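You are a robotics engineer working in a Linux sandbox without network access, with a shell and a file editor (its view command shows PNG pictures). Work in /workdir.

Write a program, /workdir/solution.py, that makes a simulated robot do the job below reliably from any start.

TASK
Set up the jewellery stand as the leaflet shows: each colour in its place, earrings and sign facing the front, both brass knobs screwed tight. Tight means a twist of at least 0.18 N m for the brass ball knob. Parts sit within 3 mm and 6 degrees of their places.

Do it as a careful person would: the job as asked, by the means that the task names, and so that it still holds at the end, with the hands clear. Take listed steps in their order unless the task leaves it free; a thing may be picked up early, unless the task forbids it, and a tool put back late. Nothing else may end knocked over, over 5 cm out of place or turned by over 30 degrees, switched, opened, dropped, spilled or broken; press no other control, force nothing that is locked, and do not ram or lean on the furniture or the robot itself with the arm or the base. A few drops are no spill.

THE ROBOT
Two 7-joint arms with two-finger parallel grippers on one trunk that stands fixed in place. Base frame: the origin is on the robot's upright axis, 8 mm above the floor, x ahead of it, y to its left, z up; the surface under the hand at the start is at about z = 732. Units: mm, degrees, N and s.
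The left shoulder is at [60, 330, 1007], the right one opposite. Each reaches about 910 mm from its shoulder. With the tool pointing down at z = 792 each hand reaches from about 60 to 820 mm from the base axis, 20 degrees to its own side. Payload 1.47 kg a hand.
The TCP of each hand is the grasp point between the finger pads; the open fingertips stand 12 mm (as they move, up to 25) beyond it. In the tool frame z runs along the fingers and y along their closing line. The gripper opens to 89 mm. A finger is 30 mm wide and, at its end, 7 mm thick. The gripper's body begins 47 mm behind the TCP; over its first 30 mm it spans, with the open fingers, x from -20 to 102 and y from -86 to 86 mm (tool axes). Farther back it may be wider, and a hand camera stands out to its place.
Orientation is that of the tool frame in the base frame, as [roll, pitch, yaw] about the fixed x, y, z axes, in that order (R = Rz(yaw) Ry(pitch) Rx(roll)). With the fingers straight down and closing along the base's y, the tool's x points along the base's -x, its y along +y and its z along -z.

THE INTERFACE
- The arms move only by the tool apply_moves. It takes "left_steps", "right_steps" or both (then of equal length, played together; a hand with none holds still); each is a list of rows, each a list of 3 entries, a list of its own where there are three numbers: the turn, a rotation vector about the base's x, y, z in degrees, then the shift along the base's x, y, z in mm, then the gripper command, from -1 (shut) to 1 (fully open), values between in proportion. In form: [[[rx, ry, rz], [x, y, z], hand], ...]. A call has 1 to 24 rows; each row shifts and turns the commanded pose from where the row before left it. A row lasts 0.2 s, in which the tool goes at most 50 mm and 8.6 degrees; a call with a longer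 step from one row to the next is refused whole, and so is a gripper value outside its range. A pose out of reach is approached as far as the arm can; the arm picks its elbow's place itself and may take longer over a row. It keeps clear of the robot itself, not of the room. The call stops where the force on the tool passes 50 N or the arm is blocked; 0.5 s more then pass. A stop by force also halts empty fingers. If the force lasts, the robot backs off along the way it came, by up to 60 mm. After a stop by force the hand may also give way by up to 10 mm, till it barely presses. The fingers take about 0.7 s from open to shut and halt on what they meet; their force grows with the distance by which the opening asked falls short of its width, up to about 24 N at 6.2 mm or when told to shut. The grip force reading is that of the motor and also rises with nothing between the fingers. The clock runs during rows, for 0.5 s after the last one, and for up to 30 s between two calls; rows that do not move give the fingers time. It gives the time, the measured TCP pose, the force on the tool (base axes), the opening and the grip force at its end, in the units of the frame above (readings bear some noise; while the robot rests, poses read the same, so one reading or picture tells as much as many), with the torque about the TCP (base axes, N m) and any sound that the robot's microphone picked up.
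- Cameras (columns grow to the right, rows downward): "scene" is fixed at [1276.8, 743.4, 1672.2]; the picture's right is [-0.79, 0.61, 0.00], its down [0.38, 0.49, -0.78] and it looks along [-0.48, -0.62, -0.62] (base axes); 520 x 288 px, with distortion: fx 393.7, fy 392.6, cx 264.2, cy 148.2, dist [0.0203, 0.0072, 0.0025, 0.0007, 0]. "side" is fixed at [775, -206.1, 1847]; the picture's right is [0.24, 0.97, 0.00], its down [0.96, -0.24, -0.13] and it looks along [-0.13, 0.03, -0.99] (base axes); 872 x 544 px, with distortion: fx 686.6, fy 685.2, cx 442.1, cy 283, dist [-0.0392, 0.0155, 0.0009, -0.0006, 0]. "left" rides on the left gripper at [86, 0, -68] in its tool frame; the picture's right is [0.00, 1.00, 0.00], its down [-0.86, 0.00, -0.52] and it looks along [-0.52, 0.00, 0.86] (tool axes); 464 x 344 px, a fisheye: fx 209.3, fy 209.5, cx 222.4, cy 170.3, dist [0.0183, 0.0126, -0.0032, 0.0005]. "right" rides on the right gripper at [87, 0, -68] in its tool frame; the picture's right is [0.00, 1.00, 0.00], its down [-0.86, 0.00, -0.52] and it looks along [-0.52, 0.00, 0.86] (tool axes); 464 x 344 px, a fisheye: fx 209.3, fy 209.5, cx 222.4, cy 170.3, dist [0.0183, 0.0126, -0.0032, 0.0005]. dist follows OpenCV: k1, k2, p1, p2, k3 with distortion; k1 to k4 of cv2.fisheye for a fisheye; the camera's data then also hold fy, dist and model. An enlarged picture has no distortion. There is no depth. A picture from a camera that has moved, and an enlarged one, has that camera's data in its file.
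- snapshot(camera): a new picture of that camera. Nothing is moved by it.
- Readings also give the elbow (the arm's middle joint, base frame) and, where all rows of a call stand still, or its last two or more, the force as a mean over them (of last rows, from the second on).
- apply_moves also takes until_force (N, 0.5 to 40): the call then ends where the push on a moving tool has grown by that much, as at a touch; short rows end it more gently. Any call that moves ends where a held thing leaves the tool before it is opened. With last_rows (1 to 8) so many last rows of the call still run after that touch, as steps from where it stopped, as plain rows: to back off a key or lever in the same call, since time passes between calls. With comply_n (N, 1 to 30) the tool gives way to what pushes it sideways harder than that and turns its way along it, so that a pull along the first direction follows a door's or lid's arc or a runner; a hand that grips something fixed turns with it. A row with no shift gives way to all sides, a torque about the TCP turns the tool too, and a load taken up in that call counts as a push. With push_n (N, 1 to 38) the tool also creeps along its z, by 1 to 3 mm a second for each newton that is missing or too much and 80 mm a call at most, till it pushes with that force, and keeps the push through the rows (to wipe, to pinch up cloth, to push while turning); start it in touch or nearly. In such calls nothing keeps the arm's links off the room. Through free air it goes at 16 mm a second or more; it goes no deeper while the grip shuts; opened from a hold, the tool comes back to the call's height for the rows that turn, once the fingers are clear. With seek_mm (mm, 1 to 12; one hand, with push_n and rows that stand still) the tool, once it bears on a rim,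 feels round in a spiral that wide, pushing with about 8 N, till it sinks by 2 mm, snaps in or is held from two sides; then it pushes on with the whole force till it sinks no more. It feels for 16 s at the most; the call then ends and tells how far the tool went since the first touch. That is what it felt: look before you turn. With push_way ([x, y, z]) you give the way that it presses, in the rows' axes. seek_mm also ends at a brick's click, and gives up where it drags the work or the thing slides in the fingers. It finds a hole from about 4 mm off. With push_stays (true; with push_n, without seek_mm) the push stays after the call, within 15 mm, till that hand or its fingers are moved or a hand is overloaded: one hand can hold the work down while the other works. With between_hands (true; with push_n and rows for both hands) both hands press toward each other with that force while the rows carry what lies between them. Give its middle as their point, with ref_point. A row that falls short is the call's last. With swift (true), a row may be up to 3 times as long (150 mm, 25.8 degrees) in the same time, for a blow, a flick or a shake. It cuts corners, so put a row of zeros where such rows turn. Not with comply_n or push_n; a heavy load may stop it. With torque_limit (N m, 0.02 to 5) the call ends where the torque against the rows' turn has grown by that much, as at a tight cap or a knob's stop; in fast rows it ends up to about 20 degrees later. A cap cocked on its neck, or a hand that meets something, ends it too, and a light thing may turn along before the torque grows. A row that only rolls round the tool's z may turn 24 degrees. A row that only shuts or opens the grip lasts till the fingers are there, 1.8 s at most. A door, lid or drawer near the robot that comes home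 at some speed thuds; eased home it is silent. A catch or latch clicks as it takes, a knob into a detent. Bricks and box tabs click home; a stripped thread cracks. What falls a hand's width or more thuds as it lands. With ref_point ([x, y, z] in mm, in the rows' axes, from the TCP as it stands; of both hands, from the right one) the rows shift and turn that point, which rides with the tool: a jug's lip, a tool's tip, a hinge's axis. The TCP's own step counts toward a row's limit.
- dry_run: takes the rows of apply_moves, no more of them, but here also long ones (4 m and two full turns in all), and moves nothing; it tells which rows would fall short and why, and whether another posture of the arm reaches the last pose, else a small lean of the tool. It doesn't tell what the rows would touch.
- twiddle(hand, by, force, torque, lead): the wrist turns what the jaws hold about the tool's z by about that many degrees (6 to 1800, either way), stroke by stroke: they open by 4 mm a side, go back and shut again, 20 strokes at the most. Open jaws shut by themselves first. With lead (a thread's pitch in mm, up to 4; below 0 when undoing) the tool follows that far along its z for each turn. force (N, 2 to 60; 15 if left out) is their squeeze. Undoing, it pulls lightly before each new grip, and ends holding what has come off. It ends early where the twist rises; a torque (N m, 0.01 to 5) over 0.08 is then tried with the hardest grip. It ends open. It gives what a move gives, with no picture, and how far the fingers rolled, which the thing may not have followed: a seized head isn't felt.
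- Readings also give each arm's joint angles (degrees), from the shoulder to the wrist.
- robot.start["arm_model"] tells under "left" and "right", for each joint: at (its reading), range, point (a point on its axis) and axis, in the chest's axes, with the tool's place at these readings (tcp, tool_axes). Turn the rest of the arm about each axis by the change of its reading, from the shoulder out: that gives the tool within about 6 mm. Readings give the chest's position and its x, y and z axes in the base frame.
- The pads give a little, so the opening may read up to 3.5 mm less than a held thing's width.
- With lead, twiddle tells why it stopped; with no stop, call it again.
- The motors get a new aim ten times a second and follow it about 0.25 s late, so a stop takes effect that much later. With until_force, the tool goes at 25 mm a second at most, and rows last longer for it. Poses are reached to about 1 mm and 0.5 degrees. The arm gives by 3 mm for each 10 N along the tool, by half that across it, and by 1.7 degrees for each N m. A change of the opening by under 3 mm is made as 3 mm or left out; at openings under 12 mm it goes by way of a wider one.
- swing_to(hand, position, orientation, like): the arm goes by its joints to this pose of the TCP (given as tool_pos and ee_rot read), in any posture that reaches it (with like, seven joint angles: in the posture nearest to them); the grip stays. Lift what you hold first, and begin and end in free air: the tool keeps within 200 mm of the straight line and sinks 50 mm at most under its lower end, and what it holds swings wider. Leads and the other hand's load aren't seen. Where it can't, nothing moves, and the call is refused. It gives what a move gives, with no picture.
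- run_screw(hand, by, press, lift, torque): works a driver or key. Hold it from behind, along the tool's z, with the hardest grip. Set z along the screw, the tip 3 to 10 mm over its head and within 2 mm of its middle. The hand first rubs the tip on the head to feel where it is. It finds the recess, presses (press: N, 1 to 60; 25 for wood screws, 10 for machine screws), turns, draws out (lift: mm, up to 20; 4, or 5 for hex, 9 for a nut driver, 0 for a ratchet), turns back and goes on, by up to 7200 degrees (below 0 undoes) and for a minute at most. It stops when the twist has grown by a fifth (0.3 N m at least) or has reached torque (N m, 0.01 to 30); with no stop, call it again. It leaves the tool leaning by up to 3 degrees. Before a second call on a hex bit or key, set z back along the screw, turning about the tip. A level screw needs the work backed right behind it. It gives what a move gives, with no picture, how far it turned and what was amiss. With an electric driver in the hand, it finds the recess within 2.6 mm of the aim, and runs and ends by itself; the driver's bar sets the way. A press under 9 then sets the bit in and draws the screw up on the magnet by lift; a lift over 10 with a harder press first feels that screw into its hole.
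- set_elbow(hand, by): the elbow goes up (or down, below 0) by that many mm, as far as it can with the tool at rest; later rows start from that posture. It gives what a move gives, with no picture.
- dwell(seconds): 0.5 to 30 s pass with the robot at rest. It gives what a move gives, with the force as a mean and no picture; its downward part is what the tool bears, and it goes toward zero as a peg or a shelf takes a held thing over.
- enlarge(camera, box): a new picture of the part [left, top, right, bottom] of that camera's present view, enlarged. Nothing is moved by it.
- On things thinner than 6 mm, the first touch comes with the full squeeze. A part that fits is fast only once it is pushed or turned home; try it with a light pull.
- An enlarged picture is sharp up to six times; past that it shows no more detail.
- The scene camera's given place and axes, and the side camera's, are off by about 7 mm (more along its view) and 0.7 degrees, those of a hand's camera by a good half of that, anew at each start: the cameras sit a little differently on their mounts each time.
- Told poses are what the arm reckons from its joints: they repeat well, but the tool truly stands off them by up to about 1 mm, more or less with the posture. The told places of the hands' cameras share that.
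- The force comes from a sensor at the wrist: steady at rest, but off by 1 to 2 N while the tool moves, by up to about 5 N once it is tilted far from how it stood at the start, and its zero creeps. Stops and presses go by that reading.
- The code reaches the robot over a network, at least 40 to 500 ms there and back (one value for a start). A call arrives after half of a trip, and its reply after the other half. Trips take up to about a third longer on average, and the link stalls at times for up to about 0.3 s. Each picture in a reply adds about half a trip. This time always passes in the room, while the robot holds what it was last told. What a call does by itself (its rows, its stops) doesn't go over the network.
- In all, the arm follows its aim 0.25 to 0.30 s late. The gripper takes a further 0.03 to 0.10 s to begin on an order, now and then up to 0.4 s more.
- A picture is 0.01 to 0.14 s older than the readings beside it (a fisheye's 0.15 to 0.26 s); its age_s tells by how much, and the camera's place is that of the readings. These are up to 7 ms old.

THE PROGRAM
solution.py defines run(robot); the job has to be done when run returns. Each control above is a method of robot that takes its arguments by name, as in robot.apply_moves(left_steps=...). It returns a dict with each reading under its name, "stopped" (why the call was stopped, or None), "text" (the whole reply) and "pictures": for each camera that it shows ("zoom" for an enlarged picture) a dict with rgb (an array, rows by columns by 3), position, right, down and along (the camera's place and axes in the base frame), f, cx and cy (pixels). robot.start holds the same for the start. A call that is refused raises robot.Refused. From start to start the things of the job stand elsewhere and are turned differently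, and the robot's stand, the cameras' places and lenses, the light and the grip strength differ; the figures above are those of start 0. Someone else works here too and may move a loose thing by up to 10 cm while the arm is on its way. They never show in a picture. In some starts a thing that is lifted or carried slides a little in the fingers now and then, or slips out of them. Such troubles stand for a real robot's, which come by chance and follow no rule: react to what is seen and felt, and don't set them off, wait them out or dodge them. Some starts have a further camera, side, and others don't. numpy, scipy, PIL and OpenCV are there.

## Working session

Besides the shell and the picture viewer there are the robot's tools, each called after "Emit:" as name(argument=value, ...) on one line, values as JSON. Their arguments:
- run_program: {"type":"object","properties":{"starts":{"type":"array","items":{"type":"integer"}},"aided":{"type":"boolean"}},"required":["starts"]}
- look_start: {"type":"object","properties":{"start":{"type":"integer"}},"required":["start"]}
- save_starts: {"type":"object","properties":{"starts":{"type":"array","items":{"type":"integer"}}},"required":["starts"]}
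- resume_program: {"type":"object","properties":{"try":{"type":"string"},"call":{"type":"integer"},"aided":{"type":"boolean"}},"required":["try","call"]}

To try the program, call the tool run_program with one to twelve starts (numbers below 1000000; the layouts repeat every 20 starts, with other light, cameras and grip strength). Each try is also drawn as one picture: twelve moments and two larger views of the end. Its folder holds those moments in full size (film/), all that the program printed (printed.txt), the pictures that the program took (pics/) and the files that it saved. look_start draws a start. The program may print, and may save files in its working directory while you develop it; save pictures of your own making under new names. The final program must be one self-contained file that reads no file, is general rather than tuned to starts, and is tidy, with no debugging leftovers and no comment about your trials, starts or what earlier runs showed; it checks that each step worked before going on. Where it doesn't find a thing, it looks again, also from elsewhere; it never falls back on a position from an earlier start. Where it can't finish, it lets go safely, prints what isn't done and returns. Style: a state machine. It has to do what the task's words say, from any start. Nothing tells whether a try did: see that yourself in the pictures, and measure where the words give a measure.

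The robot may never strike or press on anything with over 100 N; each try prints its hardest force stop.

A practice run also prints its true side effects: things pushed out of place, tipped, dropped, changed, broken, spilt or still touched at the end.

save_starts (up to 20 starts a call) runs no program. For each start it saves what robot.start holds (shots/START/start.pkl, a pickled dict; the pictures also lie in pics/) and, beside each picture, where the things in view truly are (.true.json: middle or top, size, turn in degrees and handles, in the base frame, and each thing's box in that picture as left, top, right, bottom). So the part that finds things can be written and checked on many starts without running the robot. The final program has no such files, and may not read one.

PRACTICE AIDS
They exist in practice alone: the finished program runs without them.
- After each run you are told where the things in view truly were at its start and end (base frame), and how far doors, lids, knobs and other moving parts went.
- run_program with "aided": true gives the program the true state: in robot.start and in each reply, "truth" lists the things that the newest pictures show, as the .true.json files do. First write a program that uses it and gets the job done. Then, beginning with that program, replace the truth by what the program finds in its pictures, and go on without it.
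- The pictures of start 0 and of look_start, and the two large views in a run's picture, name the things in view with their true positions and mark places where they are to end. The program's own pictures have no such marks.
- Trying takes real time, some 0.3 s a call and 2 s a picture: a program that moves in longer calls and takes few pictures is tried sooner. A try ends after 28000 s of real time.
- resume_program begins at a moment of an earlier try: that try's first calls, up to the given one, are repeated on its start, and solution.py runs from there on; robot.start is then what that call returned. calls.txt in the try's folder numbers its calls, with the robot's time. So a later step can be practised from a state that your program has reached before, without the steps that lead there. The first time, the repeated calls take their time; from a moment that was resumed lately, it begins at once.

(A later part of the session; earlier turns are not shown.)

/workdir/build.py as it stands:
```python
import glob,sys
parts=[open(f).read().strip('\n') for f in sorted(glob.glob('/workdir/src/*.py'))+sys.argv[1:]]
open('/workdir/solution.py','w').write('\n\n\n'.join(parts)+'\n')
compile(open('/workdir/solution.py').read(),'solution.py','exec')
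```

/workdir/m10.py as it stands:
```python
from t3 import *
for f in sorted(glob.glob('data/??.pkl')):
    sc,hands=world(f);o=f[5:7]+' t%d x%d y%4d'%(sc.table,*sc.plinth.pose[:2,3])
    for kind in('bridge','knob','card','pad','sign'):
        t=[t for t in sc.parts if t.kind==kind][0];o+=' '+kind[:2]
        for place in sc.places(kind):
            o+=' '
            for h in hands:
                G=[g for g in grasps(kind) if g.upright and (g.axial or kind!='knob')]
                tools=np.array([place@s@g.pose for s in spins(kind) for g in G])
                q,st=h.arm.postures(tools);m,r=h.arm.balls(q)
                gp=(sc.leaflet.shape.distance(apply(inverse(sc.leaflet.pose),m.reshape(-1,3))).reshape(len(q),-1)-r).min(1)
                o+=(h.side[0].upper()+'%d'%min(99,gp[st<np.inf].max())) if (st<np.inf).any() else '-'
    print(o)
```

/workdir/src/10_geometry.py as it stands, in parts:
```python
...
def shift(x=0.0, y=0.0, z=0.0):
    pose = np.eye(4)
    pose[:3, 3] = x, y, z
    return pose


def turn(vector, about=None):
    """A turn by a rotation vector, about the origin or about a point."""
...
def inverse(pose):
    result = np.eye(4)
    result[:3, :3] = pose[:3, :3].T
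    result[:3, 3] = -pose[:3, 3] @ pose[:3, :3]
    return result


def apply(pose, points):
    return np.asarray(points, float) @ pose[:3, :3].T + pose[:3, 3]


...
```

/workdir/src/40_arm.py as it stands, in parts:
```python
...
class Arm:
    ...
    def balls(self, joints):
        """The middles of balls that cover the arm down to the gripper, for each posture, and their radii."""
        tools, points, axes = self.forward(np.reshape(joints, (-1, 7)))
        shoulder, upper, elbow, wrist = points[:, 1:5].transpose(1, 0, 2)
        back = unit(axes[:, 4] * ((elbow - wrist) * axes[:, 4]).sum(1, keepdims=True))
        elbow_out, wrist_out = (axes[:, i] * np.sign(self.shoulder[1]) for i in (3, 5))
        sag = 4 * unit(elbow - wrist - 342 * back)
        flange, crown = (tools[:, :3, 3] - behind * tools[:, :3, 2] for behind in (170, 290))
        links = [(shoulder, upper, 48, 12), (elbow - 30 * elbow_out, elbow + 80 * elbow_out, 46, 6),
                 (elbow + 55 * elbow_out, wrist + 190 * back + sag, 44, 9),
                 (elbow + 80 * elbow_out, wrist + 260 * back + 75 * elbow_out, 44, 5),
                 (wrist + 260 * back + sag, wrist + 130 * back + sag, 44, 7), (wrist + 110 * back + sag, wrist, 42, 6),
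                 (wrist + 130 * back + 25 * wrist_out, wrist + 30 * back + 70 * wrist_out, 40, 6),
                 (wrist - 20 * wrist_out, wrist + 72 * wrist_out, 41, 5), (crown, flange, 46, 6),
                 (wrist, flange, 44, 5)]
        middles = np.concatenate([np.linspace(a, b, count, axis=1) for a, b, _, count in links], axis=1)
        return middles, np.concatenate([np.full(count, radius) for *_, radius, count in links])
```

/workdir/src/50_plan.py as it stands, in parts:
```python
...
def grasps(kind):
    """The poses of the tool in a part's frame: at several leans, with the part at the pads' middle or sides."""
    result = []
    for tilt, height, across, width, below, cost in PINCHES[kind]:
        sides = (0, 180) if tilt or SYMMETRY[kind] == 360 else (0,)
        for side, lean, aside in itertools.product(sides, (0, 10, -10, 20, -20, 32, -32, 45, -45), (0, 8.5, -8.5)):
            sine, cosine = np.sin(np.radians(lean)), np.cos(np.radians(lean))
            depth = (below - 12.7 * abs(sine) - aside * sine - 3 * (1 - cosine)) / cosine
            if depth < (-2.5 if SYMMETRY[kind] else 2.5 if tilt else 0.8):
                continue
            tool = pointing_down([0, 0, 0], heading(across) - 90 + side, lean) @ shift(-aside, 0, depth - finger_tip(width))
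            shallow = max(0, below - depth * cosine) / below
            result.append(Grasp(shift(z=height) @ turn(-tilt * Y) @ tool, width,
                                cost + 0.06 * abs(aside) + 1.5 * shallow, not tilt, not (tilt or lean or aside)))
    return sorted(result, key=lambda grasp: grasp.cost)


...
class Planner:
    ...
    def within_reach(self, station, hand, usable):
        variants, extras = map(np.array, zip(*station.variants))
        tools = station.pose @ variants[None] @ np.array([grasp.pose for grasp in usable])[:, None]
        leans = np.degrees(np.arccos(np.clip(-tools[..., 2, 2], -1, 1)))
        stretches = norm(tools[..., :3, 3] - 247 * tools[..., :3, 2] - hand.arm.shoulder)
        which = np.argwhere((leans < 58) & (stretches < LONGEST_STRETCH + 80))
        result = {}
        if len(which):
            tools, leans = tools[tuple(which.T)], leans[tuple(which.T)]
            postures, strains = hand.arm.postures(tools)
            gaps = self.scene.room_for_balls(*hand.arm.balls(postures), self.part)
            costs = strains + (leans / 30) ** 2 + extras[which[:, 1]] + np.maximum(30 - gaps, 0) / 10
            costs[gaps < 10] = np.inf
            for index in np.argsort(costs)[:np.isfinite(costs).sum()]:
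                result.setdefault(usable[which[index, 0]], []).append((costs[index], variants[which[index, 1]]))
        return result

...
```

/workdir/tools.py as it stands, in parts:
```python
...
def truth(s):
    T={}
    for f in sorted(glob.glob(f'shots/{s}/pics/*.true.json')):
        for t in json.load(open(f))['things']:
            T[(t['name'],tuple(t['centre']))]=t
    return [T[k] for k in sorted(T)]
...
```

Emit:
run_program(starts=[10])

```text
start 10: the program ran to its end; ended at 177 s after 131 calls; force stops 0; side effects: none; picture: runs/011_start10/film.png
truly, at the start (base frame, mm): cream display plinth middle [670.0, -35.0, 745.0], turned 94.0 degrees; square brass post middle [621.0, -499.0, 791.0], turned 94.0 degrees; square brass post middle [617.0, -439.0, 791.0], turned 94.0 degrees; walnut bridge middle [742.0, -375.0, 763.0], turned 94.0 degrees; grey ring cone middle [562.0, -363.0, 759.0], turned -176.0 degrees; wide gold ring middle [623.0, 245.0, 753.0], turned 94.0 degrees; pink earring card middle [551.0, 376.0, 770.0], turned 94.0 degrees; green brooch pad middle [704.0, 301.0, 760.0], turned 105.0 degrees; grey ring cone middle [609.0, -324.0, 766.0], turned 94.0 degrees; wide red ring middle [598.0, 310.0, 753.0], turned 27.0 degrees; blue earring card middle [563.0, 201.0, 770.0], turned 94.0 degrees; purple brooch pad middle [687.0, 383.0, 760.0], turned 94.0 degrees; grey ring cone middle [560.0, -224.0, 759.0], turned 102.0 degrees; wide teal ring middle [608.0, 191.0, 753.0], turned 97.0 degrees; yellow earring card middle [557.0, 288.0, 770.0], turned 94.0 degrees; orange brooch pad middle [699.0, 213.0, 760.0], turned 94.0 degrees
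truly, at the end (base frame, mm): cream display plinth middle [670.0, -35.0, 745.0], turned 94.0 degrees; square brass post middle [621.0, -499.0, 791.0], turned 94.0 degrees; square brass post middle [617.0, -439.0, 791.0], turned 94.0 degrees; walnut bridge middle [742.0, -375.0, 763.0], turned 94.0 degrees; grey ring cone middle [562.0, -363.0, 759.0], turned -176.0 degrees; wide gold ring middle [623.0, 245.0, 753.0], turned 94.0 degrees; pink earring card middle [551.0, 376.0, 770.0], turned 94.0 degrees; green brooch pad middle [704.0, 301.0, 760.0], turned 105.0 degrees; grey ring cone middle [609.0, -324.0, 766.0], turned 94.0 degrees; wide red ring middle [598.0, 310.0, 753.0], turned 27.0 degrees; blue earring card middle [563.0, 201.0, 770.0], turned 94.0 degrees; purple brooch pad middle [687.0, 383.0, 760.0], turned 94.0 degrees; grey ring cone middle [560.0, -224.0, 759.0], turned 102.0 degrees; wide teal ring middle [608.0, 191.0, 753.0], turned 97.0 degrees; yellow earring card middle [557.0, 288.0, 770.0], turned 94.0 degrees; orange brooch pad middle [699.0, 213.0, 760.0], turned 94.0 degrees
right 60 100 25 (13.8, 28) stretch 604 [ 17.3  60.9  21.9  65.9 -30.4  32.6  15.5]  
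right 60 130 40 (18.3, 21) stretch 584 [ 22.1  59.2  12.1  74.8 -37.8   8.4  27.4]  
right 120 100 45 (0.2, 20) stretch 613 [ 20.   68.   12.1  61.3 -35.4   8.1  24.1]  5.3/0.4 4.4/-1.1 4.2/0.6 3.3/-0.3 2.7/0.6 1.5/0.2 0.8/-0.6 0.2/0.2 
right 30 160 32 (17.3, 21) stretch 588 [ 22.6  58.5  18.1  73.1 -33.5  20.2  20.4]  
skip 60 -130 28
left 60 -130 45 (5.7, 19) stretch 622 [ 26.5  70.9  13.8  56.3 -35.9  10.3  22.9]  7.7/-0.4 7.5/0.3 6.6/0.5 7.1/-0.9 5.7/0.0 
left 0 -200 38 (-8.0, 21) stretch 634 [ 35.3  73.3  13.7  47.5 -23.1  22.8  11.2]  7.6/-0.4 6.9/0.4 6.9/0.8 6.4/-0.6 5.1/0.5 4.7/-0.5 5.1/-0.2 4.3/-0.5 3.3/0.5 2.8/-0.2 2.8/-0.1 0.9/0.3 1.6/-0.5 -1.0/0.9 -1.2/0.0 -1.7/-0.3 -2.8/-0.1 -3.2/-0.7 -4.9/0.8 -7.1/0.5 -8.0/1.3 
right -20 60 52 (-0.5, 51) stretch 461 [ 48.3  42.6 -26.3 112.8 -27.1 -28.7  36.5]  5.7/0.1 6.8/-0.3 4.5/-0.5 4.8/0.4 2.3/0.6 0.2/-0.5 -0.1/-0.8 -0.5/2.6  the arm was blocked; the commanded pose is now th
```

```bash
cd /workdir
sed -i 's/wrist + 190 \* back + sag, 44, 9/wrist + 200 * back + sag, 42, 9/' src/40_arm.py; sed -i 's/costs\[gaps < 10\] = np.inf/costs[gaps < 6] = np.inf/; s/np.maximum(30 - gaps, 0) \/ 10/np.maximum(25 - gaps, 0) \/ 6/' src/50_plan.py
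sed -i 's/(0, 10, -10, 20, -20, 32, -32, 45, -45)/(0, 10, -10, 20, -20, 29, -29, 38, -38, 47, -47)/' src/50_plan.py
python3 m10.py; export OMP_NUM_THREADS=1 OPENBLAS_NUM_THREADS=1; (timeout 570 python3 t3.py 0 > o0.txt 2>&1 & timeout 570 python3 t3.py 1 > o1.txt 2>&1; wait); cat o0.txt o1.txt
```

```text
20 t733 x666 y -87 br L55R76 kn -R82 L68R60 ca L29R68 L47R65 L84R56 pa -R62 L12R58 L71R50 si L99R43
21 t729 x708 y  45 br L66R54 kn -R63 L79- ca L41R64 L51R26 L62- pa L3R22 L27R18 L42R11 si L55R0
26 t736 x742 y  30 br L60R48 kn -R56 L65- ca L31- L57- L87- pa -R20 L12R13 L26R0 si L77R-5
35 t731 x699 y  42 br L82R58 kn -R64 L85- ca L67R42 L88R36 L99R23 pa L12R31 L48R25 L77R16 si L99R6
42 t743 x734 y-104 br L39R60 kn -R68 L49- ca -R47 -R42 L34R34 pa -R36 -R33 L-2R25 si L19R19
43 t739 x702 y  23 br L84R48 kn -R56 L92- ca L73R30 L95R25 L99R15 pa L-1R26 L74R23 L99R16 si L99R11
44 t744 x711 y -17 br L59R53 kn -R62 L67- ca L24R45 L37R35 L44R27 pa -R32 L10R27 L32R19 si L60R16
45 t735 x653 y -15 br L64R71 kn L52R77 L70R39 ca L40R97 L46R83 L52R58 pa L20R99 L32R83 L39R65 si L48R50
47 t739 x687 y  -4 br L62R63 kn -R74 L69- ca L43R58 L66R45 L96R37 pa L9R47 L22R40 L64R28 si L99R15
48 t749 x722 y 134 br L68R31 kn L38R40 L71- ca L42- L48- L53- pa L21R20 L33R-9 L41- si L51-
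49 t745 x676 y-117 br L50R71 kn -R77 L60R56 ca -R62 L43R59 L81R53 pa -R53 L-4R51 L15R44 si L34R36
50 t742 x670 y -35 br L65R70 kn -R72 L74R54 ca L39R53 L59R50 L75R47 pa L1R52 L24R42 L39R35 si L58R33
51 t743 x641 y-116 br -R69 kn -- -R78 ca L36R70 L29R86 L18R99 pa L37R58 L34R66 L29R70 si L26R84
52 t734 x730 y 106 br L67R81 kn L47R83 L68- ca L31R99 L43- L50- pa L15R69 L27R35 L36- si L42-
53 t744 x695 y 158 br L73R39 kn L58R48 L75- ca L49R83 L60- L61- pa L32R28 L42R-3 L49- si L54-
54 t745 x698 y 192 br L68R38 kn L56- L73- ca L49- L55- L64- pa L29R21 L39- L45- si L54-
56 t731 x676 y  50 br L73R72 kn L53R77 L76- ca L48R99 L56R85 L58R58 pa L29R99 L36R99 L45R75 si L55R2
57 t736 x715 y  22 br L86R54 kn -R59 L90- ca L67R32 L88R27 L99- pa -R22 L61R20 L88R14 si L99R3
58 t735 x693 y-108 br L53R72 kn -R78 L61R57 ca -R77 L20R58 L40R46 pa -R80 L-3R66 L17R51 si L34R35
59 t735 x677 y -30 br L63R65 kn -R69 L70R51 ca L35R60 L45R50 L50R40 pa L4R69 L19R48 L33R32 si L62R26
20 poR0 poR0 brR1 knR0 knR0 coR0 coR0 coXXXX riL1 riL0 riXXXX caL4R7 caR3 caL3 paL0R2 paL8 paL3 siL3 13s
26 poR2 poR0 brXXXX knR5L1 knR1R0 coXXXX coR13R1 coR9R1 riL1 riL1 riXXXX caXXXX caL4 caL3 paXXXX paXXXX paL4 siL3 61s
42 poR1 poR0 brXXXX knR2L2 knR0 coR0 coR0 coR9R0 riL3 riL2 riL1 caXXXX caR4 caXXXX paL2R6 paL1R6 paL2R9 siL7 5s
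44 poR1 poR0 brXXXX knXXXX knR0 coR1 coR0 coXXXX riL1 riL1 riL0 caL4R7 caL4 caL3 paL5R5 paL4R5 paL4 siL3 7s
47 poR1 poR0 brR2 knR2L1 knR0 coR1 coR0 coR10R0 riL0 riL0 riL0 caL3R6 caL4 caL3 paL1R3 paL4 paL2 siL2 5s
49 poR0 poR0 brR1 knR0 knR0 coR0 coR1 coR10R0 riL2 riL1 riL1 caXXXX caXXXX caL4 paL3R0 paL4R0 paL7 siL4 4s
51 poR2 poR0 brR3 knXXXX knR0 coR10R1 coXXXX coXXXX riR4 riL3 riL3 caXXXX caR4 caL4 paL5 paL5 paL3 siL3 7s
53 poR0L0 poR0 brXXXX knR1L1 knR1 coR4 coR2 coR1 riL0 riL0 riL0 caL3 caL3 caL3 paL3 paL1 paL1 siL1 3s
56 poR2 poR0 brR1 knR0L1 knR0 coR1 coR0 coR8R0 riL0 riL0 riL0 caL4 caL3 caL3 paL4 paL2 paL1 siL2 5s
58 poR0 poR0 brR1 knR0 knR0 coR0 coR1 coR2 riL2 riL1 riL0 caXXXX caR3 caL4 paL1R2 paL1R2 paL7 siL4 3s
21 poR1 poR0 brXXXX knR1L7L0 knR1 coR1 coR4 coR9R0 riL1 riL0 riL9L0 caXXXX caL4 caL3 paL5R4 paL5 paL2 siL2 14s
35 poR2 poR0 brXXXX knR5L0 knR1R0 coXXXX coXXXX coR10R0 riL0 riL0 riL0 caL3R8 caL4 caL3 paL3R4 paL3 paL2 siL2 7s
43 poR1 poR1 brXXXX knR5L0 knR2R0 coR1 coR1 coXXXX riL1 riL0 riL0 caXXXX caL4 caL3 paL0R6 paL5 paL2 siL2 4s
45 poR1 poR0 brR1 knR0L3 knR0 coR0 coR8R0 coR10R0 riL0 riL0 riL0 caL3R6 caL3 caL3 paL6 paL2 paL1 siL2 7s
48 poR1L1 poR0 brXXXX knR1L3 knR1L4 coR3 coL2 coR2 riL0 riL0 riL7 caXXXX caL4 caL3 paL6 paL2 paL2 siL2 6s
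50 poR0 poR0 brR1 knR0 knR14R0 coR0 coR1 coR1 riL1 riL0 riL0 caL4R7 caR3 caL3 paL0R3 paL5 paL2 siL2 5s
52 poR8 poR0 brXXXX knR0L2 knXXXX coR3 coL1 coR8R1 riL0 riL0 riL1 caXXXX caL3 caL3 paL6 paL4 paL2 siL3 16s
54 poR1L0 poR1 brXXXX knXXXX knR2L2 coL5 coR2 coR8R2 riL0 riL0 riL0 caL3 caL3 caL3 paL6 paL1 paL1 siL1 5s
57 poR1 poR0 brXXXX knR7L0 knR1R0 coR1 coR0 coR0 riL1 riL0 riL0 caXXXX caL4 caL3 paL2R8 paL6 paL2 siL2 4s
59 poR1 poR0 brXXXX knR1 knR0 coR0 coR8R0 coR8R0 riL1 riL0 riL0 caL4R7 caL4 caL3 paL2R2 paL5 paL2 siL2 5s
```

```bash
cd /workdir && cat > m10.py <<'EOF'
from t3 import *
for s in range(20):
    T=truth(s);b=[t for t in T if 'bridge' in t['name']][0];W=shift(*b['centre'])@turn(Z*(b['yaw']%180-90))
    print(s,b['centre'],b['yaw']%180-90,apply(inverse(W),[60,-330,0])[:2].round(), end=' | ' if s%2==0 else '\n')
EOF
python3 m10.py
```

```text
0 [711.0, -453.0, 762.0] -2.0 [-655.  100.] | 1 [829.0, -268.0, 777.0] 8.0 [-770.   46.]
2 [791.0, -512.0, 772.0] -14.0 [-753.   -0.] | 3 [870.0, -274.0, 766.0] 14.0 [-799.  142.]
4 [773.0, -393.0, 761.0] 6.0 [-703.  137.] | 5 [724.0, -357.0, 772.0] 0.0 [-664.   27.]
6 [846.0, -334.0, 777.0] 8.0 [-778.  113.] | 7 [768.0, -342.0, 771.0] 1.0 [-708.   24.]
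8 [816.0, -200.0, 768.0] 8.0 [-767.  -24.] | 9 [723.0, -449.0, 766.0] -10.0 [-674.    2.]
10 [742.0, -375.0, 763.0] 4.0 [-677.   92.] | 11 [652.0, -495.0, 765.0] -23.0 [-609.  -79.]
12 [814.0, -211.0, 765.0] 5.0 [-762.  -53.] | 13 [792.0, -177.0, 765.0] 8.0 [-746.  -50.]
14 [880.0, -109.0, 769.0] 16.0 [-849.   14.] | 15 [827.0, -273.0, 763.0] 6.0 [-769.   23.]
16 [731.0, -292.0, 775.0] 1.0 [-672.  -26.] | 17 [853.0, -285.0, 779.0] 14.0 [-780.  148.]
18 [715.0, -456.0, 778.0] -4.0 [-662.   80.] | 19 [800.0, -370.0, 766.0] 5.0 [-734.  104.]
```

```bash
cd /workdir && ls -la . src && cat build.py && cat dev.py && cat tools.py
```

```text
.:
total 33572
drwxr-xr-x  9 agent agent     4096 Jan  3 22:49 .
drwxr-xr-x 22 root  root      4096 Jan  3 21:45 ..
-rw-r--r--  1 agent agent     2573 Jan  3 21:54 base0.py
-rw-r--r--  1 agent agent      244 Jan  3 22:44 build.py
drwxr-xr-x  2 agent agent     4096 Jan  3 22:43 data
-rw-r--r--  1 agent agent      746 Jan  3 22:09 dev.py
-rw-r--r--  1 agent agent     1403 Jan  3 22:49 e1.py
-rw-r--r--  1 agent agent     3136 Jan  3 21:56 m1.py
-rw-r--r--  1 agent agent      259 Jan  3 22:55 m10.py
-rw-r--r--  1 agent agent     1353 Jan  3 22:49 m11.py
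-rw-r--r--  1 agent agent     1438 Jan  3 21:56 m2.py
-rw-r--r--  1 agent agent      233 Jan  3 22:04 m3.py
-rw-r--r--  1 agent agent      616 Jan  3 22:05 m4.py
-rw-r--r--  1 agent agent     5885 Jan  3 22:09 m5.py
-rw-r--r--  1 agent agent     1295 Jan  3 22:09 m6.py
-rw-r--r--  1 agent agent     2601 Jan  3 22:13 m7.py
-rw-r--r--  1 agent agent      638 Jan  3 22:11 m8.py
-rw-r--r--  1 agent agent      693 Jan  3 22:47 m9.py
-rw-r--r--  1 agent agent     1066 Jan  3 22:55 o0.txt
-rw-r--r--  1 agent agent     1071 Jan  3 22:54 o1.txt
drwxr-xr-x  2 agent agent     4096 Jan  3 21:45 pics
drwxr-xr-x 29 agent agent     4096 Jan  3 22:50 runs
-rw-r--r--  1 agent agent 34164406 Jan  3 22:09 shapes.pkl
drwxr-xr-x 22 agent agent     4096 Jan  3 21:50 shots
-rw-r--r--  1 agent agent    80201 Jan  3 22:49 solution.py
drwxr-xr-x  2 agent agent     4096 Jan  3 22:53 src
drwxr-xr-x  3 agent agent     4096 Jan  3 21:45 start0
-rw-r--r--  1 agent agent     3122 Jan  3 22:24 t1.py
-rw-r--r--  1 agent agent     1881 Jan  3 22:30 t2.py
-rw-r--r--  1 agent agent     1764 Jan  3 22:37 t3.py
-rw-r--r--  1 agent agent     1715 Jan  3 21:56 tools.py
drwxr-xr-x  2 agent agent     4096 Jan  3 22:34 v

src:
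total 104
drwxr-xr-x 2 agent agent  4096 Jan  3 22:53 .
drwxr-xr-x 9 agent agent  4096 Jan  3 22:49 ..
-rw-r--r-- 1 agent agent  8205 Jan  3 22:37 10_geometry.py
-rw-r--r-- 1 agent agent  8863 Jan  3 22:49 20_kit.py
-rw-r--r-- 1 agent agent 16692 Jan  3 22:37 30_pictures.py
-rw-r--r-- 1 agent agent 13943 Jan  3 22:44 35_scene.py
-rw-r--r-- 1 agent agent  5904 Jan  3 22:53 40_arm.py
-rw-r--r-- 1 agent agent 10317 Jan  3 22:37 45_hand.py
-rw-r--r-- 1 agent agent 10829 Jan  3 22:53 50_plan.py
-rw-r--r-- 1 agent agent  4036 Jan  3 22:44 55_look.py
import glob,sys
parts=[open(f).read().strip('\n') for f in sorted(glob.glob('/workdir/src/*.py'))+sys.argv[1:]]
open('/workdir/solution.py','w').write('\n\n\n'.join(parts)+'\n')
compile(open('/workdir/solution.py').read(),'solution.py','exec')
from tools import *
import time,sys,os
np.set_printoptions(precision=2,suppress=True,linewidth=170)
def load(g,upto=99):
    for f in sorted(glob.glob('/workdir/src/*.py')):
        if int(os.path.basename(f)[:2])<=upto: exec(compile(open(f).read(),f,'exec'),g)
def draw(pic,items,z=1,col=(0,0,255)):
    im=cv2.resize(np.ascontiguousarray(pic.shot['rgb'][:,:,::-1]),None,fx=z,fy=z,interpolation=cv2.INTER_CUBIC)
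    for it in items:
        _,px,_=pic.outline(it[0],it[1],it[2] if len(it)>2 else [])
        for u,v in np.round((px+.5)*z-.5).astype(int): im[v:v+1+(z>1.5),u:u+1+(z>1.5)]=col
    return im
def toolpose(r,h):
    T=np.eye(4);T[:3,:3]=Rot.from_euler('xyz',r[h+'_ee_rot'],degrees=True).as_matrix();T[:3,3]=r[h+'_tool_pos'];return T
import numpy as np, cv2, json, glob, pickle
def montage(ims, cols, out, sz=None):
    ims=[cv2.imread(i) if isinstance(i,str) else i for i in ims]
    if sz: ims=[cv2.resize(i,sz,interpolation=cv2.INTER_AREA if i.shape[1]>sz[0] else cv2.INTER_CUBIC) for i in ims]
    h=max(i.shape[0] for i in ims); w=max(i.shape[1] for i in ims)
    rows=(len(ims)+cols-1)//cols
    M=np.zeros((rows*h,cols*w,3),np.uint8)
    for k,i in enumerate(ims):
        if i.ndim==2: i=np.dstack([i]*3)
        M[k//cols*h:k//cols*h+i.shape[0],k%cols*w:k%cols*w+i.shape[1]]=i
    cv2.imwrite(out,M)
def truth(s):
    T={}
    for f in sorted(glob.glob(f'shots/{s}/pics/*.true.json')):
        for t in json.load(open(f))['things']:
            T[(t['name'],tuple(t['centre']))]=t
    return [T[k] for k in sorted(T)]
from scipy.spatial.transform import Rotation as Rot
from scipy.optimize import least_squares
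def loadpic(f):
    p=json.load(open(f.replace('.png','.json')))
    p={k:(np.array(v) if isinstance(v,list) else v) for k,v in p.items()}
    p['rgb']=cv2.imread(f)[:,:,::-1].copy(); return p
def pproj(p,X):
    X=np.atleast_2d(X)-p['position'];z=X@p['along']
    return np.c_[p['f']*(X@p['right'])/z+p['cx'],p.get('fy',p['f'])*(X@p['down'])/z+p['cy']]
def pray(p,uv):
    uv=np.atleast_2d(uv).astype(float)
    return np.outer((uv[:,0]-p['cx'])/p['f'],p['right'])+np.outer((uv[:,1]-p['cy'])/p.get('fy',p['f']),p['down'])+p['along']
def pback(p,uv,z):
    d=pray(p,uv);return p['position']+d*((z-p['position'][2])/d[:,2])[:,None]
def tri(obs):
    A=np.zeros((3,3));b=np.zeros(3)
    for p,uv in obs:
        d=pray(p,uv)[0];d/=np.linalg.norm(d);M=np.eye(3)-np.outer(d,d);A+=M;b+=M@p['position']
    return np.linalg.solve(A,b)
```

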